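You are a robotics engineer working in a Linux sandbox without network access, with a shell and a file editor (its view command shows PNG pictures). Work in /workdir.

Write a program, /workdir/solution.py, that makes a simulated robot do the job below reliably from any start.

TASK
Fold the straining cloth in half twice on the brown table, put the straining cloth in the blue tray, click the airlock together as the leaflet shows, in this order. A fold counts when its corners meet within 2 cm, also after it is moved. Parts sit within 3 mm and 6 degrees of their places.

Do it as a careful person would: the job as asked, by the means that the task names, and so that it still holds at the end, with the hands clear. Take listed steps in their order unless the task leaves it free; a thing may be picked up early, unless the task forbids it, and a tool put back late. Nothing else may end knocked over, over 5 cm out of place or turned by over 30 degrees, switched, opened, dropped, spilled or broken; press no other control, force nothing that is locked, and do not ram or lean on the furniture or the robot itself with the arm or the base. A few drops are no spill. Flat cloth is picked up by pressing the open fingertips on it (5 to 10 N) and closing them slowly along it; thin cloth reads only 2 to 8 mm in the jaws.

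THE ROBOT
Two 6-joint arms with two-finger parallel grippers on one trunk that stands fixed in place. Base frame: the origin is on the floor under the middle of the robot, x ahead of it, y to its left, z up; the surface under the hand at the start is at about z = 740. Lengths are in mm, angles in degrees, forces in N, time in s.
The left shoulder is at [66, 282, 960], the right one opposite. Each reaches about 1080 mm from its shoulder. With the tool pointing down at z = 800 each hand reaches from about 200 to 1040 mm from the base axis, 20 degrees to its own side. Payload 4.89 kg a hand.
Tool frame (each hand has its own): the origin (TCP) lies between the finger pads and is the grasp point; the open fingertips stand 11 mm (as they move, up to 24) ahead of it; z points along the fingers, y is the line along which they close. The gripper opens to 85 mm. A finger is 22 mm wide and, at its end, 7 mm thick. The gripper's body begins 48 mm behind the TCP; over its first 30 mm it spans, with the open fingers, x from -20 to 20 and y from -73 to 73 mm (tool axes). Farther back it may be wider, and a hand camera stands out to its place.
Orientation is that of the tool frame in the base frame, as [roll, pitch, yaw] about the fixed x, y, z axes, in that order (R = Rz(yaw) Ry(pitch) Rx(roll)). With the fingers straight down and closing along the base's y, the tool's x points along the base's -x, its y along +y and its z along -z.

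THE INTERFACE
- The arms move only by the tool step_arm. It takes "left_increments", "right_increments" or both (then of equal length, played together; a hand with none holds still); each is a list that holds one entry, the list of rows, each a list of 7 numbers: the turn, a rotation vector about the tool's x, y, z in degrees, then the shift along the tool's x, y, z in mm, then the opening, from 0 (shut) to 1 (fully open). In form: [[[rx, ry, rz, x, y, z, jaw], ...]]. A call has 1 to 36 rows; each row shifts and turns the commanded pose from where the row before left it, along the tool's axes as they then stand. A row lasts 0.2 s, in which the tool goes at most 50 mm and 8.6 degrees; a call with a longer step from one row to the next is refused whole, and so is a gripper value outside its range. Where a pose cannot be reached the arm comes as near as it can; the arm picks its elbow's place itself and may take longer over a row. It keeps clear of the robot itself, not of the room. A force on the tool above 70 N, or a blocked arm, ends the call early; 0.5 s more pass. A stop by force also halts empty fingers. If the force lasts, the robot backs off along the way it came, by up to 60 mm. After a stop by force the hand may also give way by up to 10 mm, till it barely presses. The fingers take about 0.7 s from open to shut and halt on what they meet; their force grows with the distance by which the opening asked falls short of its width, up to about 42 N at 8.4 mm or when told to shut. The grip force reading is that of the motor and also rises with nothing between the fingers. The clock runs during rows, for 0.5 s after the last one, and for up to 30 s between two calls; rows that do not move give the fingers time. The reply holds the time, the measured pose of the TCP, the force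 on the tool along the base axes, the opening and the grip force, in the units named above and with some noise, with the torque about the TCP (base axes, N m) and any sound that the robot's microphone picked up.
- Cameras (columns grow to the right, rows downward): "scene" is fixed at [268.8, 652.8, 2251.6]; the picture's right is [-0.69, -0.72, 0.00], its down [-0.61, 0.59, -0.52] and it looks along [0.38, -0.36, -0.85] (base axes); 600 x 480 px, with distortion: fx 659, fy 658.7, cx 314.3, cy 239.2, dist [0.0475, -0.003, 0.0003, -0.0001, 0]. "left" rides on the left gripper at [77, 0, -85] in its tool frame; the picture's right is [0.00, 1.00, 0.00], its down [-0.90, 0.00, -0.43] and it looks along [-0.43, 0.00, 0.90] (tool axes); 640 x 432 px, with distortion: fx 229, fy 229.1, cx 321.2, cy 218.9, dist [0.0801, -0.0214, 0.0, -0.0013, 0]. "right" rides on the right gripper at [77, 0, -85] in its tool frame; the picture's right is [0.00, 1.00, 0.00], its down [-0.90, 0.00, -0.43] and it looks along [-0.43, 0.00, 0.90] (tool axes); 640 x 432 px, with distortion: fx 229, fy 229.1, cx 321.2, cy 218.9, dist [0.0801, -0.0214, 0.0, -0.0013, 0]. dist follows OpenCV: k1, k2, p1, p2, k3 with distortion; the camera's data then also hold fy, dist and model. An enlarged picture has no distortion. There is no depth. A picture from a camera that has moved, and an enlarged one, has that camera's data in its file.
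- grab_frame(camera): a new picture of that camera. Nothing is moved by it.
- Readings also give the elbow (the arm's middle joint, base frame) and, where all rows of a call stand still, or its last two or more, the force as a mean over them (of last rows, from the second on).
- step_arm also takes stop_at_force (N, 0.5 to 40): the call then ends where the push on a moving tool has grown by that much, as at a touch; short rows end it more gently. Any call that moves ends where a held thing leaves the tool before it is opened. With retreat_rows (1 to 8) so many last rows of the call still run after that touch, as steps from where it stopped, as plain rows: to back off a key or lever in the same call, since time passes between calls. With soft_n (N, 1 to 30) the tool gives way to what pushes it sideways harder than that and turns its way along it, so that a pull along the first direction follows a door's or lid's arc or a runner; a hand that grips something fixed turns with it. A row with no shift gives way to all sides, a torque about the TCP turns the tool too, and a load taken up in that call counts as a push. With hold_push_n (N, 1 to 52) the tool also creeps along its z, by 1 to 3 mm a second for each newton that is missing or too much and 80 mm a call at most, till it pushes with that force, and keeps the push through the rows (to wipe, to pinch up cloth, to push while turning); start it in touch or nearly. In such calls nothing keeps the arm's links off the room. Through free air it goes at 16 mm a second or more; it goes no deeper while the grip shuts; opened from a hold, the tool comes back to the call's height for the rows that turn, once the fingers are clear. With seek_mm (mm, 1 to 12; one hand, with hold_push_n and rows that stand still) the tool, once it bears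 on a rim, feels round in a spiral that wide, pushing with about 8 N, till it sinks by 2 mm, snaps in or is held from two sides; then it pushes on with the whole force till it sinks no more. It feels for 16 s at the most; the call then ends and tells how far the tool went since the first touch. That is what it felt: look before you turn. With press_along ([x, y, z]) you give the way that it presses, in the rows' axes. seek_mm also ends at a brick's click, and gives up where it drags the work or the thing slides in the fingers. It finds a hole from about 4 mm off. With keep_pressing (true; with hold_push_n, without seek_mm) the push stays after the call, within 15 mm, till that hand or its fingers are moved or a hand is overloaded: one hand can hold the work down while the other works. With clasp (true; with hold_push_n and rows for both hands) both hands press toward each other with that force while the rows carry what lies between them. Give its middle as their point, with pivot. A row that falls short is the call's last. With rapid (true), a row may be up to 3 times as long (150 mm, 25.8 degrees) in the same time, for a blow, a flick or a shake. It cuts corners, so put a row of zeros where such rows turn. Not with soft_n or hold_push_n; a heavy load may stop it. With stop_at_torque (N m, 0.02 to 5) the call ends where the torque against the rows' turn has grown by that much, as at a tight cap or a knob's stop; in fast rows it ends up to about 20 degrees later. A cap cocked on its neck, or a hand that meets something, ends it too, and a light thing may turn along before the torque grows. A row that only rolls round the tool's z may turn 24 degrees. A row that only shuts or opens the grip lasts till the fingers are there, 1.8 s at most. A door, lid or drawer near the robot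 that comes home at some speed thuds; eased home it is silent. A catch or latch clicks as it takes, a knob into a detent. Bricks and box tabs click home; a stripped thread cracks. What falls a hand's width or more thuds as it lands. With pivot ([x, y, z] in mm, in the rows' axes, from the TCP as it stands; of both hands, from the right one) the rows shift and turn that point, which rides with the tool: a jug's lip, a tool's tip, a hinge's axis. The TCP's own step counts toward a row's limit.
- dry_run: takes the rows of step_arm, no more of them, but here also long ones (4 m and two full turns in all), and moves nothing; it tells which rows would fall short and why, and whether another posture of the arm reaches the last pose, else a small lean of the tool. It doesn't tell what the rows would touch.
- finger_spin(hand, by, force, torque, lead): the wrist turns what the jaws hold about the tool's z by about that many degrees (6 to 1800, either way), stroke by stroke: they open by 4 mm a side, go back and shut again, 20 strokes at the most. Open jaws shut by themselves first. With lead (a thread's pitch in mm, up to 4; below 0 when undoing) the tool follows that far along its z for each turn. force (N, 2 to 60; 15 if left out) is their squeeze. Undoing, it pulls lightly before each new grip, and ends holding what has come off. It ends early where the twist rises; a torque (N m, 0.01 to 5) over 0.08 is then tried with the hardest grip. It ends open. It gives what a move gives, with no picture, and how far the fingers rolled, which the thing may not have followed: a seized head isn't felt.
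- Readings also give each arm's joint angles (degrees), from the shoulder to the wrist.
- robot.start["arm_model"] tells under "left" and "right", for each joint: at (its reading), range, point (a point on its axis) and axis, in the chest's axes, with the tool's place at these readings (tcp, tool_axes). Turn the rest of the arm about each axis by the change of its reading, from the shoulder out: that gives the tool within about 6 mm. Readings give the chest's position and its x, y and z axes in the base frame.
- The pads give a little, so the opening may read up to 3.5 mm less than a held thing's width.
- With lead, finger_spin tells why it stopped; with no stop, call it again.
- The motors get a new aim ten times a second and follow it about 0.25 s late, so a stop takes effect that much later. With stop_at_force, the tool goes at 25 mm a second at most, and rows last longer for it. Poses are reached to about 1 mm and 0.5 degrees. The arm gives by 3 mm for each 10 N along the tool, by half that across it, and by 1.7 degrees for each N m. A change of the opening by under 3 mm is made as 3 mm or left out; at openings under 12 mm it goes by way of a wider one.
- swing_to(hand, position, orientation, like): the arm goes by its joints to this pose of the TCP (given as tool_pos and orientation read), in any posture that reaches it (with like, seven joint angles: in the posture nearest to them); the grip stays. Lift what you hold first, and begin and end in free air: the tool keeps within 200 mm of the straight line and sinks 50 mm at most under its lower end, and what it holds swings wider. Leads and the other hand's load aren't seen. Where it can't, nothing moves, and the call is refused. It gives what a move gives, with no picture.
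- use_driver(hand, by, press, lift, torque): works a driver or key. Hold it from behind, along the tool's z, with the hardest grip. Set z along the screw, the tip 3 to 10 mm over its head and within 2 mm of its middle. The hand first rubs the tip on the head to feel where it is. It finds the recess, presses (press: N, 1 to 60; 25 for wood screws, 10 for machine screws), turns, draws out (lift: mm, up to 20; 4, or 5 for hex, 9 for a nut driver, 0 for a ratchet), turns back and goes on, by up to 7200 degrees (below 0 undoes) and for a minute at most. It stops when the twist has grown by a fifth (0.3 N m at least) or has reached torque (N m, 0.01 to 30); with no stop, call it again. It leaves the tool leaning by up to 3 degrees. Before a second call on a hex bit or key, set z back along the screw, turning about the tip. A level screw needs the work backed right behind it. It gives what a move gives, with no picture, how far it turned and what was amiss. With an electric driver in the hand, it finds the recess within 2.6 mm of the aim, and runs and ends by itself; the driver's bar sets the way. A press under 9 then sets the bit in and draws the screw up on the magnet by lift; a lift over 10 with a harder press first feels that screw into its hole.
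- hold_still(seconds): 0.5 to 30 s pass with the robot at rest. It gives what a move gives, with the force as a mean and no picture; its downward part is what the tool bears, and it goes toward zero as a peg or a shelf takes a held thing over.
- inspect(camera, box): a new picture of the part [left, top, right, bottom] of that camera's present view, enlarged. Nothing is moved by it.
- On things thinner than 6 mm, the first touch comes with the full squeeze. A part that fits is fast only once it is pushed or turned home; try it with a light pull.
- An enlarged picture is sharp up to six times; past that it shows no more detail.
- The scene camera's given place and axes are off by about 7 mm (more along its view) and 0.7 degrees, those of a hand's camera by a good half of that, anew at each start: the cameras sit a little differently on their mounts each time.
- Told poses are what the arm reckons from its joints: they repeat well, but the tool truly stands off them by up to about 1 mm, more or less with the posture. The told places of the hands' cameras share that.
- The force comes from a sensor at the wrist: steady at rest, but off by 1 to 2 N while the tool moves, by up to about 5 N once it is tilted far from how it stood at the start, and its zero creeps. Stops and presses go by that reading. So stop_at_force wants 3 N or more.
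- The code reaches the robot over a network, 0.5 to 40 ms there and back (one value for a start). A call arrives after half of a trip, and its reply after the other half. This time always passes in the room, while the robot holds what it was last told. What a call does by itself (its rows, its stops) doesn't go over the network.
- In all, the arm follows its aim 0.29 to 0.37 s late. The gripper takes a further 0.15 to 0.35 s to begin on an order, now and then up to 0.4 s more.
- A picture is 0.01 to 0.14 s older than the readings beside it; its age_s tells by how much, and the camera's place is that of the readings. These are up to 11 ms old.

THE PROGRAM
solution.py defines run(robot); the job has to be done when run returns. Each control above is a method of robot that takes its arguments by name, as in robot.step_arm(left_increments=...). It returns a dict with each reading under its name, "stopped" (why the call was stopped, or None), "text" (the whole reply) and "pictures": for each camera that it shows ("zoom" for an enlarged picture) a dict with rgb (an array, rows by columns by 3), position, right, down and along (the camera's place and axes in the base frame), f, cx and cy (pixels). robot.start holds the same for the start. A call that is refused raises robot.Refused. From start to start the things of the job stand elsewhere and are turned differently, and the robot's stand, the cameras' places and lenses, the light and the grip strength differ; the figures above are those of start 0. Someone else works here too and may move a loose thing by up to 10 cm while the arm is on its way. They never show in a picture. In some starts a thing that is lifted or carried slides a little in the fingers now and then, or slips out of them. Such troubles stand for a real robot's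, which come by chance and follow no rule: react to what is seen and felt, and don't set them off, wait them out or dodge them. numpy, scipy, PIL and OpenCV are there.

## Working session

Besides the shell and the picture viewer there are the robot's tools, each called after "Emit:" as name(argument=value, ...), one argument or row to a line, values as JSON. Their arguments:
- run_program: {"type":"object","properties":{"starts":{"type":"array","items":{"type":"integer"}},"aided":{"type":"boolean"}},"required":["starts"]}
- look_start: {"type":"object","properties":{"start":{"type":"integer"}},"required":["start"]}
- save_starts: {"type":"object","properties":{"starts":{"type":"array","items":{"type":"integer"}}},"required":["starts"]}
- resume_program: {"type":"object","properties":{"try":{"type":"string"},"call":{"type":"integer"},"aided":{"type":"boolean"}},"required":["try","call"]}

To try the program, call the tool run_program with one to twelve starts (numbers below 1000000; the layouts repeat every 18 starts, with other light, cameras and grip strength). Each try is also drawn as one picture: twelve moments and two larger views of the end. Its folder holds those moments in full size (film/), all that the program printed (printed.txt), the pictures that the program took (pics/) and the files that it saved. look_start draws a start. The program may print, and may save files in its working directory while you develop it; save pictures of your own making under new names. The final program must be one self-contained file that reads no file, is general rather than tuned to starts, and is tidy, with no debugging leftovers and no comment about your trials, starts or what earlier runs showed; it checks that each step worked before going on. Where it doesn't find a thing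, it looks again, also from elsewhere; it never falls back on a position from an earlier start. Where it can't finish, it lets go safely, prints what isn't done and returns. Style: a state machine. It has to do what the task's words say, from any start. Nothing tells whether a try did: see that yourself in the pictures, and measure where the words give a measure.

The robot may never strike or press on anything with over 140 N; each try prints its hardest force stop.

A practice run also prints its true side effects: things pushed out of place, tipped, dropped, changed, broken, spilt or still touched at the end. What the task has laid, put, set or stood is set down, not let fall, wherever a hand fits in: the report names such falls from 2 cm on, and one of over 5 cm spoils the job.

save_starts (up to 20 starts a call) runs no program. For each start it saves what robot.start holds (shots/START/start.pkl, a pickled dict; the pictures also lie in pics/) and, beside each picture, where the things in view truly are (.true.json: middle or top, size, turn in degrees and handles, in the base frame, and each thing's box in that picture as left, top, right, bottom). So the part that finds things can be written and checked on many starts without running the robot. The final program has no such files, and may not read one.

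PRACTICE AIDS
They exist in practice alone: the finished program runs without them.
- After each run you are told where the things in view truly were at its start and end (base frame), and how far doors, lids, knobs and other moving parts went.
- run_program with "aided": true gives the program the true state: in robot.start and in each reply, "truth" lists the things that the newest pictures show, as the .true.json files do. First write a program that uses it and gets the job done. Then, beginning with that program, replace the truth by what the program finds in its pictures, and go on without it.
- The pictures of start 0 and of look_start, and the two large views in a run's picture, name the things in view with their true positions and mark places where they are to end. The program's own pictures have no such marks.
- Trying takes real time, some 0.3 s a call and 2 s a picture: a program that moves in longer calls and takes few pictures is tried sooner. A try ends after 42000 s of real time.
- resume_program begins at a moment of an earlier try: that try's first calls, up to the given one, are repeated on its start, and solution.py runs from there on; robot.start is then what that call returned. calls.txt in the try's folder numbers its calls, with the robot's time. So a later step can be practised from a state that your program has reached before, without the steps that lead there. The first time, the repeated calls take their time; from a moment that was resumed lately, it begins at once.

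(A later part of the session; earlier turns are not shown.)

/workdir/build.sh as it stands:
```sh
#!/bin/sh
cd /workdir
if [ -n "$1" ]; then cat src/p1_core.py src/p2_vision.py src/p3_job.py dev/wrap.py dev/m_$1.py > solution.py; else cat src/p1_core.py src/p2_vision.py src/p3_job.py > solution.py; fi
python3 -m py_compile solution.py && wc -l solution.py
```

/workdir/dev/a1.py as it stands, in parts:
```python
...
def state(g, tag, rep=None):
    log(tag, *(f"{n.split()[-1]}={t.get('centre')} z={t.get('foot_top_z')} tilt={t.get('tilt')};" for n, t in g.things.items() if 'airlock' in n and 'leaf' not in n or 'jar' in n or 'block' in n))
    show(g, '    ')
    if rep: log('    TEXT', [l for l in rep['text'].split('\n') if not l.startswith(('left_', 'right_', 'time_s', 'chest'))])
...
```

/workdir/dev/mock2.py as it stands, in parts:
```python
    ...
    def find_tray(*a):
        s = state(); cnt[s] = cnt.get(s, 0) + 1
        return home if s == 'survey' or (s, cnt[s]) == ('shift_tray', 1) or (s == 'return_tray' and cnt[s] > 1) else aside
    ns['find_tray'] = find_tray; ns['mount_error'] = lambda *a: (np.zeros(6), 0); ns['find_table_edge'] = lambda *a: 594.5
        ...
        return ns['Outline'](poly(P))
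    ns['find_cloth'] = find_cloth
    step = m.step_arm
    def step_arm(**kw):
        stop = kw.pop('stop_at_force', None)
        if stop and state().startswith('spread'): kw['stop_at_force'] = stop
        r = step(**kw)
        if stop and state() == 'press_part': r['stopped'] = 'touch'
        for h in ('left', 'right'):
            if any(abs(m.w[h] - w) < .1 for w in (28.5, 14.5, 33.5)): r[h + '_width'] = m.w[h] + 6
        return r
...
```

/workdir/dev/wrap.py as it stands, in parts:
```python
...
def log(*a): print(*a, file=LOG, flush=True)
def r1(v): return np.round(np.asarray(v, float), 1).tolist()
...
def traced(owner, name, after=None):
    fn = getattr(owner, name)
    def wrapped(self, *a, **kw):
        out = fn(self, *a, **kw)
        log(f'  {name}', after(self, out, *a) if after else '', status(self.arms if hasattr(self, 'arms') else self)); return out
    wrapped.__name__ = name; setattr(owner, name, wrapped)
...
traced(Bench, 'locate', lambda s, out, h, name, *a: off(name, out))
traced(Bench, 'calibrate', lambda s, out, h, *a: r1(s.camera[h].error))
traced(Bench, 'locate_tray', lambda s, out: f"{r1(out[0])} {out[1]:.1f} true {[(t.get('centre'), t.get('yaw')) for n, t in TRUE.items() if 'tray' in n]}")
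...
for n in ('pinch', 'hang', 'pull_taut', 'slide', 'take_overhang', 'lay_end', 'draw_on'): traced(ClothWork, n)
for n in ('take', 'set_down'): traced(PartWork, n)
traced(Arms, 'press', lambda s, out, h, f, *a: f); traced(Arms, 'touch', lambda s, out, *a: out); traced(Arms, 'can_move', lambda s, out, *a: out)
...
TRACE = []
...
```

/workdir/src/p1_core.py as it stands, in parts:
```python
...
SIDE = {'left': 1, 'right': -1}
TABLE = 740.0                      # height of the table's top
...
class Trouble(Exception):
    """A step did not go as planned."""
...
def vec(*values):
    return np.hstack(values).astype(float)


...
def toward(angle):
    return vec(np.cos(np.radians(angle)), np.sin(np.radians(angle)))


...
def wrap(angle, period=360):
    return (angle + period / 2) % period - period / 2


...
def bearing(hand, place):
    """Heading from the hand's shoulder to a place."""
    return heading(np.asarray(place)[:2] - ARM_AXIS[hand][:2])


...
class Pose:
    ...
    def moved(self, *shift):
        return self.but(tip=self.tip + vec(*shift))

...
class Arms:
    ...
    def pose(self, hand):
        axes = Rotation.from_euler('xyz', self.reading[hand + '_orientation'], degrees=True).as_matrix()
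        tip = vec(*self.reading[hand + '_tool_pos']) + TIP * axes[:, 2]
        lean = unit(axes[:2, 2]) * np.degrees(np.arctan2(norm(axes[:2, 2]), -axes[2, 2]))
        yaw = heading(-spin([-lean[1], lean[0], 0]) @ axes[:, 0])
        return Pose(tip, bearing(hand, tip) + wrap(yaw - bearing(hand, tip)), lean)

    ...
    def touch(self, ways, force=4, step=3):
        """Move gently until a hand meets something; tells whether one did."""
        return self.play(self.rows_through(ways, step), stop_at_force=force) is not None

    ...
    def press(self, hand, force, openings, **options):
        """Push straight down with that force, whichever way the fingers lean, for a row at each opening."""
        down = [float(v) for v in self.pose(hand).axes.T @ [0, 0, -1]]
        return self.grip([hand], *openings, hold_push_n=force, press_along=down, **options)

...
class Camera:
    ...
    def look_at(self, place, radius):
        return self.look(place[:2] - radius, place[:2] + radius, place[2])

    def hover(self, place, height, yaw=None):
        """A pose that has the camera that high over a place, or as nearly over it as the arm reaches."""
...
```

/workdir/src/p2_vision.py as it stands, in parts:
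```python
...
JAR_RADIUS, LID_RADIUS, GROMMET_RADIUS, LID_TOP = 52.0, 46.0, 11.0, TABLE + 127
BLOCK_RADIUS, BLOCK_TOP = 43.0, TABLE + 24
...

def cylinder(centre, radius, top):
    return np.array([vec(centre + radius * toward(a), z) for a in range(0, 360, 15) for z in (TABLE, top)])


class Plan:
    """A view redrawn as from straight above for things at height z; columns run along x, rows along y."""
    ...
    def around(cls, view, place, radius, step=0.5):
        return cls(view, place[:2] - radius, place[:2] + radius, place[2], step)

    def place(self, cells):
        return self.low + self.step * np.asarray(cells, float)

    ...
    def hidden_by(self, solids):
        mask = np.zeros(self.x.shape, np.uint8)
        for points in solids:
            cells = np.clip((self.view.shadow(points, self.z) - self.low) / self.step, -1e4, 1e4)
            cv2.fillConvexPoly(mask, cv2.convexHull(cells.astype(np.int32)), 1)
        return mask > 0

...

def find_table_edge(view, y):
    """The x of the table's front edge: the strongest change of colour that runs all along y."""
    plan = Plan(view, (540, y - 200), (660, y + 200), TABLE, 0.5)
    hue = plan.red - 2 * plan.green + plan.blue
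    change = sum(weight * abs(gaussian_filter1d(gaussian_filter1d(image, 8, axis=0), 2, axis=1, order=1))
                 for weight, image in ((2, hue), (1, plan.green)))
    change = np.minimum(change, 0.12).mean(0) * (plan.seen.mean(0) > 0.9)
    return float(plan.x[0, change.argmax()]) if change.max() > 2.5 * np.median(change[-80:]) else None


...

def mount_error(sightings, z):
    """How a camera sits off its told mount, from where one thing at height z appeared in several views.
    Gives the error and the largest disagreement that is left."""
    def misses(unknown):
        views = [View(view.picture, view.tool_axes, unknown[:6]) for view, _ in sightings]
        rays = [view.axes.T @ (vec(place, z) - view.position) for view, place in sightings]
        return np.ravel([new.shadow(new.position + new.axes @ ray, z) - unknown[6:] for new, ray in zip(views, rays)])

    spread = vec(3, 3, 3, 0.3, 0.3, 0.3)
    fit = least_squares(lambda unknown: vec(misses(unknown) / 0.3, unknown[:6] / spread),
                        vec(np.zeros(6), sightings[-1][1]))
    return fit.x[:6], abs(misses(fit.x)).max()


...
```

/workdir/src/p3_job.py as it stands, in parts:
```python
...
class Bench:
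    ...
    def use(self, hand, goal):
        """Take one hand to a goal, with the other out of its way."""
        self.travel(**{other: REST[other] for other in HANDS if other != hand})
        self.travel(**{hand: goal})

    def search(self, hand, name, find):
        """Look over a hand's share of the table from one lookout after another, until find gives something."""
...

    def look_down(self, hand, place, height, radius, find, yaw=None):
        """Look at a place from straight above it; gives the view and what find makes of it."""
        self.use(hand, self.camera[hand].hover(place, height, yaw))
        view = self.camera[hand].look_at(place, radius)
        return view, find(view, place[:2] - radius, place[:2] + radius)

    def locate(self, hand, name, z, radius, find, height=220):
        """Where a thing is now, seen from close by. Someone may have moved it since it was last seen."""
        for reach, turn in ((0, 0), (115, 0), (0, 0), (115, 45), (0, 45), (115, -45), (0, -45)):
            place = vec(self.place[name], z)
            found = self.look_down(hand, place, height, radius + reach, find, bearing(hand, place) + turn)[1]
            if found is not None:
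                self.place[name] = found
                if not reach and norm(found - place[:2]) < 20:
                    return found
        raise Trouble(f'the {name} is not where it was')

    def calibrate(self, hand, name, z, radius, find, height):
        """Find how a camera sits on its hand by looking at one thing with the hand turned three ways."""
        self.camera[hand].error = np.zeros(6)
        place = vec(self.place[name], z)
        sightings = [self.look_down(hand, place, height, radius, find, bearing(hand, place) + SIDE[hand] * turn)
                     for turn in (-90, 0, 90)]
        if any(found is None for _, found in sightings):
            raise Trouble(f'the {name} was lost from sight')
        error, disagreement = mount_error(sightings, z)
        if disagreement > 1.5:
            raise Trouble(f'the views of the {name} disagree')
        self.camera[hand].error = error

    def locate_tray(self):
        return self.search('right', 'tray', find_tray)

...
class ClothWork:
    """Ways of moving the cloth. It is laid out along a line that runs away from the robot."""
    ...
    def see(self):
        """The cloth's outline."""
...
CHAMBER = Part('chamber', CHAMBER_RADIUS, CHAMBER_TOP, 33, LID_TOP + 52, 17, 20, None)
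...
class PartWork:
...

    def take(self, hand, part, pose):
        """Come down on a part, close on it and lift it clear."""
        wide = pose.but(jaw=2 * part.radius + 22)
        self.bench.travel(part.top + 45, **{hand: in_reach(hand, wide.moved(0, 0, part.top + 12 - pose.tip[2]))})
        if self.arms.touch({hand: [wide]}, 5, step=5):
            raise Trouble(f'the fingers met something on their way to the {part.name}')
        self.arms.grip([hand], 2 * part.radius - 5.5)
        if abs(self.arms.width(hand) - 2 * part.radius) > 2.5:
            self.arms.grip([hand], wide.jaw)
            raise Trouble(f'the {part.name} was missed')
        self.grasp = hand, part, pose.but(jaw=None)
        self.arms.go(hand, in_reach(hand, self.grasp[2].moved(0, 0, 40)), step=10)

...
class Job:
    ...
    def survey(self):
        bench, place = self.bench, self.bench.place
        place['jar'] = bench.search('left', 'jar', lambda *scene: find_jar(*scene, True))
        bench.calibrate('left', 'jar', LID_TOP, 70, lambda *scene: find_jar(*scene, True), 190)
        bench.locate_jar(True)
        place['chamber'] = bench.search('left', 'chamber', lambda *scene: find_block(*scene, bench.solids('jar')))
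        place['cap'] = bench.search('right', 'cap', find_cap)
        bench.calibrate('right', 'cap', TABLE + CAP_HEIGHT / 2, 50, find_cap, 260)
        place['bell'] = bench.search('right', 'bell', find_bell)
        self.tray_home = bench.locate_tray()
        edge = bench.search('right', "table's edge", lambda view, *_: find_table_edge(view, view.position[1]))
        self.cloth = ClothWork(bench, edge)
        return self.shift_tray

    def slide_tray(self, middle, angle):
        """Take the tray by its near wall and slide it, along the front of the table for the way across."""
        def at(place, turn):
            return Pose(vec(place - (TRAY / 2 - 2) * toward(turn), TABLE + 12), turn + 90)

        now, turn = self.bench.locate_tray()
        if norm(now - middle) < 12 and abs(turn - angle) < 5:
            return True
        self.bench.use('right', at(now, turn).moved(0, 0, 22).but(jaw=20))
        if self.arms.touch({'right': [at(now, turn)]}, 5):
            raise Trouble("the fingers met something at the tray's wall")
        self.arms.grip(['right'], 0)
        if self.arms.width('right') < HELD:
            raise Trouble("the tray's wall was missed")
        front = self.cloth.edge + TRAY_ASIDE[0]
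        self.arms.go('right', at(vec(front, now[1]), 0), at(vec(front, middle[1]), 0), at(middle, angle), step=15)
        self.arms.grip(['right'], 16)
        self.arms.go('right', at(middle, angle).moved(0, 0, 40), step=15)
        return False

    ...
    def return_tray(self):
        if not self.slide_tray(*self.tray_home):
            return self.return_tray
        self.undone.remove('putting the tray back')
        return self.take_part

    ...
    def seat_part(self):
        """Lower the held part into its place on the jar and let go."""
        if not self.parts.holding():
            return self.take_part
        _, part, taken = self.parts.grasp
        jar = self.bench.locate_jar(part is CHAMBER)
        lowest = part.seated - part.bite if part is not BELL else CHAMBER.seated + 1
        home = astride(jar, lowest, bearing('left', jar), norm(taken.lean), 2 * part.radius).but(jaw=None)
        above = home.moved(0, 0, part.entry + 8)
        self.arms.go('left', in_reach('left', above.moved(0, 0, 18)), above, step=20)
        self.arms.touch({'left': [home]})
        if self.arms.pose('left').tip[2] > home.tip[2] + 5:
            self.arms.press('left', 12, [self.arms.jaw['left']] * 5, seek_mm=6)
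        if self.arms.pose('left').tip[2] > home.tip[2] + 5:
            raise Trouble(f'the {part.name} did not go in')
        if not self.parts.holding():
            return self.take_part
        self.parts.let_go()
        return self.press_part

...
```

View /workdir/dev/m.png

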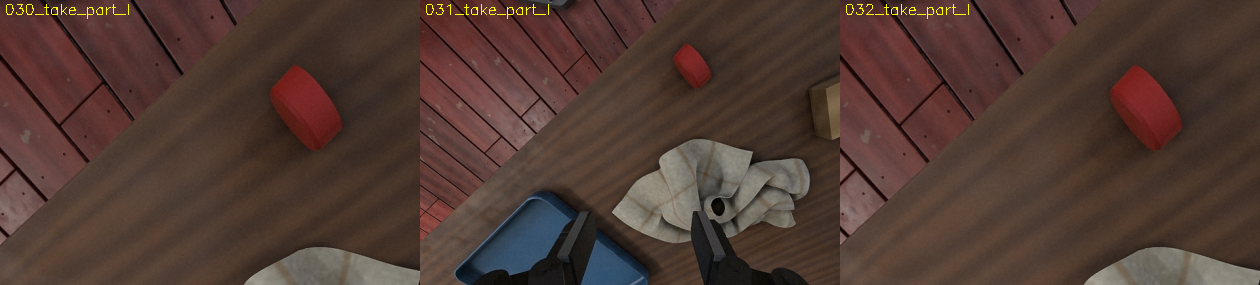

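```bash
cd /workdir; python3 - <<'E'
def sub(p, *pairs):
    s=open(p).read()
    for a,b in pairs:
        assert s.count(a)==1, (s.count(a), a)
        s=s.replace(a,b)
    open(p,'w').write(s)
open('dev/ed.py','w').write('''def sub(p, *pairs):
    p='/workdir/'+p; s=open(p).read()
    for a,b in pairs:
        assert s.count(a)==1, (s.count(a), a)
        s=s.replace(a,b)
    open(p,'w').write(s)
''')
sub('src/p2_vision.py',
('''def find_table_edge(view, y):
    """The x of the table's front edge: the strongest change of colour that runs all along y."""
    plan = Plan(view, (540, y - 200), (660, y + 200), TABLE, 0.5)''','''def find_table_edge(view, low, high):
    """The x of the table's front edge: the strongest change of colour that runs all along y."""
    plan = Plan(view, low, high, TABLE, 0.5)'''),
('''def mount_error(''','''def filled_share(view, place, radius, foot, top):
    """How much of the outline that an upright part would have there shows something other than wood."""
    plan = Plan.around(view, vec(place, (foot + top) / 2), 75, 1)
    inside = plan.hidden_by([cylinder(place, radius - 3, top - 2, foot + 2)]) & plan.seen
    return np.mean(abs(plan.warmth[inside]) > 0.07)


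def mount_error('''),
('''def cylinder(centre, radius, top):
    return np.array([vec(centre + radius * toward(a), z) for a in range(0, 360, 15) for z in (TABLE, top)])''','''def cylinder(centre, radius, top, foot=TABLE):
    return np.array([vec(centre + radius * toward(a), z) for a in range(0, 360, 15) for z in (foot, top)])'''))
sub('src/p3_job.py',
('''    def look_down(self, hand, place, height, radius, find, yaw=None):
        """Look at a place from straight above it; gives the view and what find makes of it."""
        self.use(hand, self.camera[hand].hover(place, height, yaw))
''','''    def look_down(self, hand, place, height, radius, find, turn=0, aside=(0, 0)):
        """Look at a place from above, with the hand turned that far; gives the view and what find makes of it."""
        self.use(hand, self.camera[hand].hover(place + vec(aside, 0), height, bearing(hand, place) + turn))
'''),
("find, bearing(hand, place) + turn)[1]","find, turn)[1]"),
('''by looking at one thing with the hand turned three ways."""''','''by looking at one thing from several heights and sides."""'''),
('''        sightings = [self.look_down(hand, place, height, radius, find, bearing(hand, place) + SIDE[hand] * turn)
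                     for turn in (-90, 0, 90)]
''','''        sightings = [self.look_down(hand, place, height + up, radius, find, SIDE[hand] * turn, aside)
                     for up, turn, aside in ((120, 0, (-60, -130 * SIDE[hand])), (180, 0, (0, 0)),
                                             (0, -90, (0, 0)), (0, 0, (0, 0)), (0, 90, (0, 0)))]
'''),
('''    def locate_tray(self):''','''    def locate_edge(self):
        for y in (-30, 60, -120):
            edge = self.look_down('right', vec(600, y, TABLE), 330, 80, find_table_edge, -bearing('right', (600, y)))[1]
            if edge is not None:
                return edge
        raise Trouble("the table's edge is not to be seen")

    def locate_tray(self):'''),
('''        self.tray_home = bench.locate_tray()
        edge = bench.search('right', "table's edge", lambda view, *_: find_table_edge(view, view.position[1]))
        self.cloth = ClothWork(bench, edge)
''','''        self.cloth = ClothWork(bench, bench.locate_edge())
'''),
('''            raise Trouble("the tray's wall was missed")
''','''            raise Trouble("the tray's wall was missed")
        self.tray_home = self.tray_home or (now, turn)
'''),
('''        if not self.slide_tray(*self.tray_home):''','''        if self.tray_home and not self.slide_tray(*self.tray_home):'''),
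('''    def take(self, hand, part, pose):
        """Come down on a part, close on it and lift it clear."""''','''    def take(self, hand, part, pose):
        """Make sure that a part is still under the fingers, close on it and lift it clear."""'''),
('''        if self.arms.touch({hand: [wide]}, 5, step=5):''','''        place, foot = self.bench.place[part.name], BLOCK_TOP if part is CHAMBER else TABLE
        view = self.bench.camera[hand].look_at(vec(place, (foot + part.top) / 2), 75)
        if filled_share(view, place, part.radius, foot, part.top) < 0.8:
            raise Trouble(f'the {part.name} has been moved')
        if self.arms.touch({hand: [wide]}, 5, step=5):'''),
('''        self.arms.touch({'left': [home]})
        if self.arms.pose('left').tip[2] > home.tip[2] + 5:
            self.arms.press('left', 12, [self.arms.jaw['left']] * 5, seek_mm=6)
        if self.arms.pose('left').tip[2] > home.tip[2] + 5:
            raise Trouble(f'the {part.name} did not go in')
''','''        self.bench.camera['left'].look_at(vec(jar, LID_TOP), 75)
        if not self.arms.touch({'left': [home.moved(0, 0, -5)]}):
            raise Trouble(f'nothing bears the {part.name}')
        entered = home.tip[2] + min(2 + part.entry / 2, 8)
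        for force, options in ((9, {}), (12, {'seek_mm': 6})):
            if self.arms.pose('left').tip[2] > entered:
                self.arms.press('left', force, [self.arms.jaw['left']] * 6, **options)
        if self.arms.pose('left').tip[2] > entered:
            raise Trouble(f'the {part.name} did not go in')
'''))
sub('dev/wrap.py', ("for n in ('take', 'set_down')", """_fs = filled_share
def filled_share(*a):
    v = _fs(*a); log(f'  filled {v:.2f}'); return v
traced(Bench, 'locate_edge', lambda s, out: out)
_me = mount_error
def mount_error(*a):
    e, d = _me(*a); log(f'  disagreement {d:.2f}'); return e, d
_tow = ClothWork.tow
def tow(self, *a):
    _tow(self, *a); self.see()
ClothWork.tow = tow
for n in ('take', 'set_down')"""), ("lambda s, out, h, *a: r1(s.camera[h].error))","lambda s, out, h, *a: np.round(s.camera[h].error, 2).tolist())"))
sub('dev/mock2.py', ("ns['find_cloth'] = find_cloth","ns['find_cloth'] = find_cloth; ns['filled_share'] = lambda *a: 1; ns['ClothWork'].tow = ns['_tow']"),
 ("return home if s == 'survey' or","return home if"), ("state() == 'press_part'","state() in ('press_part', 'seat_part')"))
E
./build.sh full; python3 dev/mock2.py 0 3 9 10 14 2>&1 | tail -30
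```

```text
1368 solution.py
--- 0
done
P0.22 P0.42 E0.82 P0.82 F0.96 turn[320, 320] seco[320, 320] put_[460] take[460] rt=6
sim time 504
--- 3
done
P0.22 P0.42 E0.82 P0.82 F0.96 turn[320, 320] seco[320, 320] put_[460] take[460] rt=6
sim time 478
--- 9
done
P0.22 P0.42 E0.82 P0.82 F0.96 turn[320, 320] seco[320, 320] put_[460] take[460] rt=6
sim time 503
--- 10
done
P0.22 P0.42 E0.82 P0.82 F0.96 turn[320, 320] seco[320, 320] put_[460] take[460] rt=9
sim time 502
--- 14
done
P0.22 P0.42 E0.82 P0.82 F0.96 turn[320, 320] seco[320, 320] put_[460] take[460] rt=5
sim time 500
```

```bash
cd /workdir; cat > dev/m_full.py <<'E'
def detour(job, name):
    if name.startswith('spread') and sum(t[0] in 'PEF' for t in TRACE) > 6: return None
    if name.startswith('spread') and any(t.startswith(('turn', 'seco')) for t in TRACE): return None
    return False
E
./build.sh full
```

```text
1371 solution.py
```

Emit:
run_program(
  starts=[270,271,273,274,275,277,278,279,280,283,284,286],
  aided=true,
)

```text
start 270: the program ran to its end; ended at 554 s after 386 calls; force stops 0; side effects: al cloth on the floor; picture: runs/015_start270/film.png
truly, at the start (base frame, mm): straining cloth middle [805.0, -14.0, 760.0], its own corners [[813.0, 72.0, 741.0], [895.0, 36.0, 754.0], [722.0, -89.0, 741.0], [772.0, 51.0, 749.0]], 26% lying open; brown table top [918.0, -25.0, 740.0], turned -90.0 degrees; tray top [795.0, -273.0, 744.0], turned -88.0 degrees; starter jar middle [919.0, 266.0, 804.0], turned -61.0 degrees; airlock bell middle [883.0, -92.0, 756.0], turned -7.0 degrees; airlock chamber middle [798.0, 217.0, 781.0], turned 5.0 degrees; airlock cap middle [969.0, -310.0, 748.0], turned 26.0 degrees; drying block middle [798.0, 217.0, 752.0], turned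 -85.0 degrees; blue tray middle [795.0, -273.0, 751.0], turned -88.0 degrees
truly, at the end (base frame, mm): straining cloth middle [632.0, 80.0, 15.0], its own corners [[656.0, 85.0, 1.0], [706.0, -58.0, 1.0], [601.0, 231.0, 3.0], [626.0, -14.0, 1.0]], 25% lying open; brown table top [918.0, -25.0, 740.0], turned -90.0 degrees; tray top [721.0, -468.0, 744.0], turned -90.0 degrees; starter jar middle [919.0, 266.0, 804.0], turned -61.0 degrees; airlock bell middle [905.0, -555.0, 756.0], turned -38.0 degrees; airlock chamber middle [798.0, 217.0, 781.0], turned 5.0 degrees; airlock cap middle [969.0, -310.0, 748.0], turned 26.0 degrees; blue tray middle [721.0, -468.0, 751.0], turned -90.0 degrees; drying block middle [798.0, 217.0, 752.0], turned -85.0 degrees
assess_cloth: the cloth is not to be seen
assess_cloth: the cloth is not to be seen
assess_cloth: the cloth is not to be seen
assess_cloth: the cloth is not to be seen
assess_cloth: the cloth is not to be seen
assess_cloth: the cloth is not to be seen
assess_cloth: the cloth is not to be seen
assess_cloth: the cloth is not to be seen
assess_cloth: the cloth is not to be seen
assess_cloth: the cloth is not to be seen
assess_cloth: the cloth is not to be seen
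assess_cloth: the cloth is not to be seen
assess_cloth: the cloth is not to be seen
assess_cloth: the cloth is not to be seen
assess_cloth: the cloth is not to be seen
assess_cloth: the cloth is not to be seen
assess_cloth: the cloth is not to be seen
assess_cloth: the cloth is not to be seen
assess_cloth: the cloth is not to be seen
assess_cloth: the cloth is not to be seen
assess_cloth: the cloth is not to be seen
giving up: assess_cloth has been tried too often
not done: folding the cloth twice, laying it in the tray, putting the tray back, clicking the airlock together
P0.26 P0.55 F0.86 rt=3574

start 271: the program ran to its end; ended at 569 s after 332 calls; force stops 0; side effects: none; picture: runs/015_start271/film.png
truly, at the start (base frame, mm): straining cloth middle [805.0, -14.0, 760.0], its own corners [[813.0, 72.0, 741.0], [895.0, 36.0, 754.0], [722.0, -89.0, 741.0], [772.0, 51.0, 749.0]], 26% lying open; brown table top [918.0, -25.0, 740.0], turned -90.0 degrees; tray top [732.0, -316.0, 744.0], turned -87.0 degrees; starter jar middle [867.0, 297.0, 804.0], turned -54.0 degrees; airlock bell middle [882.0, -201.0, 756.0], turned -2.0 degrees; airlock chamber middle [809.0, 147.0, 781.0], turned 20.0 degrees; airlock cap middle [969.0, -294.0, 748.0], turned -33.0 degrees; blue tray middle [732.0, -316.0, 751.0], turned -87.0 degrees; drying block middle [809.0, 147.0, 752.0], turned -70.0 degrees
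truly, at the end (base frame, mm): straining cloth middle [734.0, -315.0, 748.0], its own corners [[665.0, -398.0, 745.0], [664.0, -378.0, 745.0], [660.0, -394.0, 749.0], [661.0, -416.0, 745.0]], 27% lying open; brown table top [918.0, -25.0, 740.0], turned -90.0 degrees; tray top [733.0, -317.0, 744.0], turned -86.0 degrees; starter jar middle [867.0, 297.0, 804.0], turned -54.0 degrees; airlock bell middle [867.0, 298.0, 906.0], turned 55.0 degrees; airlock chamber middle [867.0, 297.0, 886.0], turned 31.0 degrees; airlock cap middle [867.0, 297.0, 921.0], turned 87.0 degrees; blue tray middle [733.0, -317.0, 751.0], turned -86.0 degrees; drying block middle [809.0, 147.0, 752.0], turned -70.0 degrees
done
P0.26 P0.54 F0.89 turn[9, 22] seco[8, 25] put_[41] take[38] rt=4327

start 273: the program ran to its end; ended at 371 s after 164 calls; force stops 0; side effects: none; picture: runs/015_start273/film.png
truly, at the start (base frame, mm): straining cloth middle [805.0, -14.0, 760.0], its own corners [[813.0, 72.0, 741.0], [895.0, 36.0, 754.0], [722.0, -89.0, 741.0], [772.0, 51.0, 749.0]], 26% lying open; brown table top [918.0, -25.0, 740.0], turned -90.0 degrees; tray top [736.0, -326.0, 744.0], turned -95.0 degrees; starter jar middle [934.0, 195.0, 804.0], turned -89.0 degrees; airlock bell middle [1020.0, -190.0, 756.0], turned -14.0 degrees; airlock chamber middle [663.0, 226.0, 781.0], turned 34.0 degrees; airlock cap middle [933.0, -301.0, 748.0], turned 9.0 degrees; drying block middle [663.0, 226.0, 752.0], turned -56.0 degrees; blue tray middle [736.0, -326.0, 751.0], turned -95.0 degrees
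truly, at the end (base frame, mm): straining cloth middle [774.0, -114.0, 742.0], its own corners [[616.0, 43.0, 741.0], [628.0, -234.0, 741.0], [882.0, -248.0, 761.0], [879.0, 46.0, 742.0]], 77% lying open; brown table top [918.0, -25.0, 740.0], turned -90.0 degrees; tray top [721.0, -467.0, 744.0], turned -89.0 degrees; starter jar middle [934.0, 195.0, 804.0], turned -89.0 degrees; airlock bell middle [1020.0, -190.0, 756.0], turned -14.0 degrees; airlock chamber middle [663.0, 226.0, 781.0], turned 34.0 degrees; airlock cap middle [933.0, -301.0, 748.0], turned 9.0 degrees; drying block middle [663.0, 226.0, 752.0], turned -56.0 degrees
not done: folding the cloth twice, laying it in the tray, putting the tray back, clicking the airlock together
P0.26 P0.53 F0.89 P0.36 P0.50 P0.57 E0.77 rt=4368

start 274: the program ran to its end; ended at 253 s after 192 calls; force stops 0; side effects: none; picture: runs/015_start274/film.png
truly, at the start (base frame, mm): straining cloth middle [805.0, -14.0, 760.0], its own corners [[813.0, 72.0, 741.0], [895.0, 36.0, 754.0], [722.0, -89.0, 741.0], [772.0, 51.0, 749.0]], 26% lying open; brown table top [918.0, -25.0, 740.0], turned -90.0 degrees; tray top [791.0, -305.0, 744.0], turned -90.0 degrees; starter jar middle [933.0, 280.0, 804.0], turned -114.0 degrees; airlock bell middle [1075.0, -145.0, 756.0], turned -6.0 degrees; airlock chamber middle [729.0, 138.0, 781.0], turned 11.0 degrees; airlock cap middle [975.0, -296.0, 748.0], turned 13.0 degrees; blue tray middle [791.0, -305.0, 751.0], turned -90.0 degrees; drying block middle [729.0, 138.0, 752.0], turned -79.0 degrees
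truly, at the end (base frame, mm): straining cloth middle [805.0, -14.0, 760.0], its own corners [[813.0, 72.0, 741.0], [895.0, 36.0, 754.0], [722.0, -89.0, 741.0], [772.0, 51.0, 749.0]], 26% lying open; brown table top [918.0, -25.0, 740.0], turned -90.0 degrees; tray top [791.0, -305.0, 744.0], turned -90.0 degrees; starter jar middle [933.0, 280.0, 804.0], turned -114.0 degrees; airlock bell middle [1075.0, -145.0, 756.0], turned -6.0 degrees; airlock chamber middle [729.0, 138.0, 781.0], turned 11.0 degrees; airlock cap middle [975.0, -296.0, 748.0], turned 13.0 degrees; blue tray middle [791.0, -305.0, 751.0], turned -90.0 degrees; drying block middle [729.0, 138.0, 752.0], turned -79.0 degrees
survey: the jar was lost from sight
survey: the jar was lost from sight
survey: the jar was lost from sight
survey: the jar was lost from sight
survey: the jar was lost from sight
survey: the jar was lost from sight
survey: the jar was lost from sight
survey: the jar was lost from sight
survey: the jar was lost from sight
giving up: survey has been tried too often
not done: folding the cloth twice, laying it in the tray, putting the tray back, clicking the airlock together
rt=986

start 275: the program ran to its end; ended at 483 s after 294 calls; force stops 0; side effects: none; picture: runs/015_start275/film.png
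truly, at the start (base frame, mm): straining cloth middle [805.0, -14.0, 760.0], its own corners [[813.0, 72.0, 741.0], [895.0, 36.0, 754.0], [722.0, -89.0, 741.0], [772.0, 51.0, 749.0]], 26% lying open; brown table top [918.0, -25.0, 740.0], turned -90.0 degrees; tray top [759.0, -331.0, 744.0], turned -70.0 degrees; starter jar middle [856.0, 265.0, 804.0], turned -120.0 degrees; airlock bell middle [921.0, -99.0, 756.0], turned -39.0 degrees; airlock chamber middle [713.0, 221.0, 781.0], turned -25.0 degrees; airlock cap middle [963.0, -319.0, 748.0], turned -17.0 degrees; drying block middle [713.0, 221.0, 752.0], turned -115.0 degrees; blue tray middle [759.0, -331.0, 751.0], turned -70.0 degrees
truly, at the end (base frame, mm): straining cloth middle [716.0, -472.0, 747.0], its own corners [[655.0, -554.0, 746.0], [657.0, -546.0, 745.0], [623.0, -554.0, 745.0], [622.0, -549.0, 745.0]], 28% lying open; brown table top [918.0, -25.0, 740.0], turned -90.0 degrees; tray top [721.0, -469.0, 744.0], turned -89.0 degrees; starter jar middle [856.0, 265.0, 804.0], turned -120.0 degrees; airlock bell middle [905.0, -555.0, 756.0], turned -68.0 degrees; airlock chamber middle [713.0, 221.0, 781.0], turned -25.0 degrees; airlock cap middle [963.0, -319.0, 748.0], turned -17.0 degrees; blue tray middle [721.0, -469.0, 751.0], turned -89.0 degrees; drying block middle [713.0, 221.0, 752.0], turned -115.0 degrees
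check_tray: the tray is not to be seen
check_tray: the tray is not to be seen
check_tray: the tray is not to be seen
check_tray: the tray is not to be seen
check_tray: the cloth is not wholly in the tray
check_tray: the tray is not to be seen
check_tray: the tray is not to be seen
check_tray: the tray is not to be seen
check_tray: the tray is not to be seen
giving up: check_tray has been tried too often
not done: laying it in the tray, putting the tray back, clicking the airlock together
P0.26 P0.56 F0.88 turn[5, 11] seco[4, 7] put_[18] rt=3909

start 277: the program ran to its end; ended at 549 s after 316 calls; force stops 0; side effects: none; picture: runs/015_start277/film.png
truly, at the start (base frame, mm): straining cloth middle [805.0, -14.0, 760.0], its own corners [[813.0, 72.0, 741.0], [895.0, 36.0, 754.0], [722.0, -89.0, 741.0], [772.0, 51.0, 749.0]], 26% lying open; brown table top [918.0, -25.0, 740.0], turned -90.0 degrees; tray top [791.0, -272.0, 744.0], turned -88.0 degrees; starter jar middle [855.0, 267.0, 804.0], turned -119.0 degrees; airlock bell middle [942.0, -174.0, 756.0], turned -34.0 degrees; airlock chamber middle [704.0, 136.0, 781.0], turned -25.0 degrees; airlock cap middle [1015.0, -297.0, 748.0], turned 11.0 degrees; drying block middle [704.0, 136.0, 752.0], turned -115.0 degrees; blue tray middle [791.0, -272.0, 751.0], turned -88.0 degrees
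truly, at the end (base frame, mm): straining cloth middle [798.0, -281.0, 748.0], its own corners [[719.0, -362.0, 745.0], [757.0, -377.0, 745.0], [716.0, -361.0, 745.0], [712.0, -357.0, 745.0]], 27% lying open; brown table top [918.0, -25.0, 740.0], turned -90.0 degrees; tray top [791.0, -275.0, 744.0], turned -89.0 degrees; starter jar middle [855.0, 267.0, 804.0], turned -119.0 degrees; airlock chamber middle [855.0, 267.0, 886.0], turned -8.0 degrees; airlock cap middle [855.0, 267.0, 921.0], turned 50.0 degrees; drying block middle [704.0, 136.0, 752.0], turned -115.0 degrees; blue tray middle [791.0, -275.0, 751.0], turned -89.0 degrees
done
P0.26 P0.53 F0.89 turn[6, 18] seco[5, 18] put_[16] take[49] rt=4019

start 278: the program ran to its end; ended at 562 s after 318 calls; force stops 0; side effects: none; picture: runs/015_start278/film.png
truly, at the start (base frame, mm): straining cloth middle [805.0, -14.0, 760.0], its own corners [[813.0, 72.0, 741.0], [895.0, 36.0, 754.0], [722.0, -89.0, 741.0], [772.0, 51.0, 749.0]], 26% lying open; tray top [784.0, -301.0, 744.0], turned -80.0 degrees; starter jar middle [892.0, 163.0, 804.0], turned -87.0 degrees; airlock bell middle [882.0, -95.0, 756.0], turned 16.0 degrees; airlock chamber middle [689.0, 148.0, 781.0], turned -13.0 degrees; airlock cap middle [1002.0, -282.0, 748.0], turned -22.0 degrees; drying block middle [689.0, 148.0, 752.0], turned -103.0 degrees; blue tray middle [784.0, -301.0, 751.0], turned -80.0 degrees
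truly, at the end (base frame, mm): straining cloth middle [794.0, -304.0, 747.0], its own corners [[723.0, -385.0, 746.0], [727.0, -385.0, 745.0], [728.0, -396.0, 755.0], [735.0, -379.0, 756.0]], 26% lying open; brown table top [918.0, -25.0, 740.0], turned -90.0 degrees; tray top [786.0, -306.0, 744.0], turned -81.0 degrees; starter jar middle [892.0, 163.0, 804.0], turned -87.0 degrees; airlock bell middle [890.0, 163.0, 906.0], turned 44.0 degrees; airlock chamber middle [892.0, 163.0, 886.0], turned -7.0 degrees; airlock cap middle [892.0, 163.0, 921.0], turned 15.0 degrees; blue tray middle [786.0, -306.0, 751.0], turned -81.0 degrees; drying block middle [689.0, 148.0, 752.0], turned -103.0 degrees
done
P0.26 P0.55 F0.88 turn[10, 28] seco[10, 29] put_[35] take[18] rt=4315

start 279: the program ran to its end; ended at 412 s after 203 calls; force stops 0; side effects: al cloth on the floor; picture: runs/015_start279/film.png
truly, at the start (base frame, mm): straining cloth middle [805.0, -14.0, 760.0], its own corners [[813.0, 72.0, 741.0], [895.0, 36.0, 754.0], [722.0, -89.0, 741.0], [772.0, 51.0, 749.0]], 26% lying open; brown table top [918.0, -25.0, 740.0], turned -90.0 degrees; tray top [773.0, -298.0, 744.0], turned -88.0 degrees; starter jar middle [731.0, 147.0, 804.0], turned -88.0 degrees; airlock bell middle [1077.0, -153.0, 756.0], turned -16.0 degrees; airlock chamber middle [759.0, 258.0, 781.0], turned -32.0 degrees; airlock cap middle [954.0, -271.0, 748.0], turned 17.0 degrees; blue tray middle [773.0, -298.0, 751.0], turned -88.0 degrees; drying block middle [759.0, 258.0, 752.0], turned -122.0 degrees
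truly, at the end (base frame, mm): straining cloth middle [581.0, 294.0, 13.0], its own corners [[602.0, 408.0, 19.0], [519.0, 316.0, 15.0], [536.0, 382.0, 8.0], [592.0, 283.0, 4.0]], 24% lying open; brown table top [918.0, -25.0, 740.0], turned -90.0 degrees; tray top [722.0, -468.0, 744.0], turned -89.0 degrees; starter jar middle [731.0, 147.0, 804.0], turned -88.0 degrees; airlock bell middle [1077.0, -153.0, 756.0], turned -16.0 degrees; airlock chamber middle [759.0, 258.0, 781.0], turned -32.0 degrees; airlock cap middle [904.0, -555.0, 748.0], turned -2.0 degrees; drying block middle [759.0, 258.0, 752.0], turned -122.0 degrees; airlock leaflet middle [1013.0, 278.0, 873.0], turned -89.0 degrees
spread_by_pinch: a pinch came up empty
not done: folding the cloth twice, laying it in the tray, putting the tray back, clicking the airlock together
P0.26 P0.52 E0.62 P0.82 E0.78 P0.83 F0.72 P0.08 rt=4211

start 280: the program ran to its end; ended at 259 s after 192 calls; force stops 0; side effects: none; picture: runs/015_start280/film.png
truly, at the start (base frame, mm): straining cloth middle [805.0, -14.0, 760.0], its own corners [[813.0, 72.0, 741.0], [895.0, 36.0, 754.0], [722.0, -89.0, 741.0], [772.0, 51.0, 749.0]], 26% lying open; brown table top [918.0, -25.0, 740.0], turned -90.0 degrees; tray top [763.0, -295.0, 744.0], turned -85.0 degrees; starter jar middle [947.0, 258.0, 804.0], turned -92.0 degrees; airlock bell middle [917.0, -112.0, 756.0], turned -14.0 degrees; airlock chamber middle [781.0, 160.0, 781.0], turned -10.0 degrees; airlock cap middle [993.0, -290.0, 748.0], turned 31.0 degrees; drying block middle [781.0, 160.0, 752.0], turned -100.0 degrees; blue tray middle [763.0, -295.0, 751.0], turned -85.0 degrees
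truly, at the end (base frame, mm): straining cloth middle [805.0, -14.0, 760.0], its own corners [[813.0, 72.0, 741.0], [895.0, 36.0, 754.0], [722.0, -89.0, 741.0], [772.0, 51.0, 749.0]], 26% lying open; brown table top [918.0, -25.0, 740.0], turned -90.0 degrees; tray top [763.0, -295.0, 744.0], turned -85.0 degrees; starter jar middle [947.0, 258.0, 804.0], turned -92.0 degrees; airlock bell middle [917.0, -112.0, 756.0], turned -14.0 degrees; airlock chamber middle [781.0, 160.0, 781.0], turned -10.0 degrees; airlock cap middle [993.0, -290.0, 748.0], turned 31.0 degrees; blue tray middle [763.0, -295.0, 751.0], turned -85.0 degrees; drying block middle [781.0, 160.0, 752.0], turned -100.0 degrees
survey: the jar was lost from sight
survey: the jar was lost from sight
survey: the jar was lost from sight
survey: the jar was lost from sight
survey: the jar was lost from sight
survey: the jar was lost from sight
survey: the jar was lost from sight
survey: the jar was lost from sight
survey: the jar was lost from sight
giving up: survey has been tried too often
not done: folding the cloth twice, laying it in the tray, putting the tray back, clicking the airlock together
rt=1057

start 283: the program ran to its end; ended at 560 s after 331 calls; force stops 0; side effects: none; picture: runs/015_start283/film.png
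truly, at the start (base frame, mm): straining cloth middle [805.0, -14.0, 760.0], its own corners [[813.0, 72.0, 741.0], [895.0, 36.0, 754.0], [722.0, -89.0, 741.0], [772.0, 51.0, 749.0]], 26% lying open; brown table top [918.0, -25.0, 740.0], turned -90.0 degrees; tray top [780.0, -293.0, 744.0], turned -100.0 degrees; starter jar middle [899.0, 303.0, 804.0], turned -75.0 degrees; airlock bell middle [876.0, -87.0, 756.0], turned 4.0 degrees; airlock chamber middle [671.0, 156.0, 781.0], turned -34.0 degrees; airlock cap middle [954.0, -296.0, 748.0], turned -22.0 degrees; drying block middle [671.0, 156.0, 752.0], turned -124.0 degrees
truly, at the end (base frame, mm): straining cloth middle [781.0, -297.0, 747.0], its own corners [[694.0, -363.0, 745.0], [697.0, -353.0, 745.0], [685.0, -358.0, 746.0], [684.0, -359.0, 745.0]], 26% lying open; brown table top [918.0, -25.0, 740.0], turned -90.0 degrees; tray top [780.0, -298.0, 744.0], turned -100.0 degrees; starter jar middle [899.0, 303.0, 804.0], turned -75.0 degrees; airlock bell middle [896.0, 304.0, 906.0], turned 54.0 degrees; airlock chamber middle [899.0, 303.0, 886.0], turned -17.0 degrees; airlock cap middle [899.0, 303.0, 921.0], turned 20.0 degrees; drying block middle [670.0, 156.0, 752.0], turned -124.0 degrees; blue tray middle [780.0, -298.0, 751.0], turned -100.0 degrees
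take_part: the cap has been moved
done
P0.26 P0.55 F0.89 turn[4, 12] seco[5, 11] put_[19] take[14] rt=4220

start 284: the program ran to its end; ended at 550 s after 323 calls; force stops 0; side effects: none; picture: runs/015_start284/film.png
truly, at the start (base frame, mm): straining cloth middle [805.0, -14.0, 760.0], its own corners [[813.0, 72.0, 741.0], [895.0, 36.0, 754.0], [722.0, -89.0, 741.0], [772.0, 51.0, 749.0]], 26% lying open; brown table top [918.0, -25.0, 740.0], turned -90.0 degrees; tray top [742.0, -318.0, 744.0], turned -93.0 degrees; starter jar middle [903.0, 182.0, 804.0], turned -76.0 degrees; airlock bell middle [883.0, -114.0, 756.0], turned 34.0 degrees; airlock chamber middle [745.0, 277.0, 781.0], turned 4.0 degrees; airlock cap middle [1069.0, -167.0, 748.0], turned 8.0 degrees; drying block middle [745.0, 277.0, 752.0], turned -86.0 degrees; blue tray middle [742.0, -318.0, 751.0], turned -93.0 degrees
truly, at the end (base frame, mm): straining cloth middle [736.0, -321.0, 750.0], its own corners [[640.0, -396.0, 745.0], [673.0, -379.0, 745.0], [641.0, -374.0, 750.0], [663.0, -375.0, 753.0]], 26% lying open; brown table top [918.0, -25.0, 740.0], turned -90.0 degrees; tray top [743.0, -322.0, 744.0], turned -93.0 degrees; starter jar middle [903.0, 182.0, 804.0], turned -76.0 degrees; airlock chamber middle [903.0, 182.0, 886.0], turned 0.0 degrees; airlock cap middle [903.0, 182.0, 921.0], turned 44.0 degrees; drying block middle [745.0, 277.0, 752.0], turned -86.0 degrees; blue tray middle [743.0, -322.0, 751.0], turned -93.0 degrees
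done
P0.26 P0.54 F0.88 turn[5, 17] seco[8, 19] put_[24] take[37] rt=4257

start 286: the program ran to its end; ended at 260 s after 192 calls; force stops 0; side effects: none; picture: runs/015_start286/film.png
truly, at the start (base frame, mm): straining cloth middle [805.0, -14.0, 760.0], its own corners [[813.0, 72.0, 741.0], [895.0, 36.0, 754.0], [722.0, -89.0, 741.0], [772.0, 51.0, 749.0]], 26% lying open; brown table top [918.0, -25.0, 740.0], turned -90.0 degrees; tray top [744.0, -329.0, 744.0], turned -88.0 degrees; starter jar middle [946.0, 267.0, 804.0], turned -103.0 degrees; airlock bell middle [859.0, -102.0, 756.0], turned -24.0 degrees; airlock chamber middle [694.0, 209.0, 781.0], turned 34.0 degrees; airlock cap middle [958.0, -281.0, 748.0], turned -11.0 degrees; blue tray middle [744.0, -329.0, 751.0], turned -88.0 degrees; drying block middle [694.0, 209.0, 752.0], turned -56.0 degrees
truly, at the end (base frame, mm): straining cloth middle [805.0, -14.0, 760.0], its own corners [[813.0, 72.0, 741.0], [895.0, 36.0, 754.0], [722.0, -89.0, 741.0], [772.0, 51.0, 749.0]], 26% lying open; brown table top [918.0, -25.0, 740.0], turned -90.0 degrees; tray top [744.0, -329.0, 744.0], turned -88.0 degrees; starter jar middle [946.0, 267.0, 804.0], turned -103.0 degrees; airlock bell middle [859.0, -102.0, 756.0], turned -24.0 degrees; airlock chamber middle [694.0, 209.0, 781.0], turned 34.0 degrees; airlock cap middle [958.0, -281.0, 748.0], turned -11.0 degrees; drying block middle [694.0, 209.0, 752.0], turned -56.0 degrees; blue tray middle [744.0, -329.0, 751.0], turned -88.0 degrees
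survey: the jar was lost from sight
survey: the jar was lost from sight
survey: the jar was lost from sight
survey: the jar was lost from sight
survey: the jar was lost from sight
survey: the jar was lost from sight
survey: the jar was lost from sight
survey: the jar was lost from sight
survey: the jar was lost from sight
giving up: survey has been tried too often
not done: folding the cloth twice, laying it in the tray, putting the tray back, clicking the airlock together
rt=991
```

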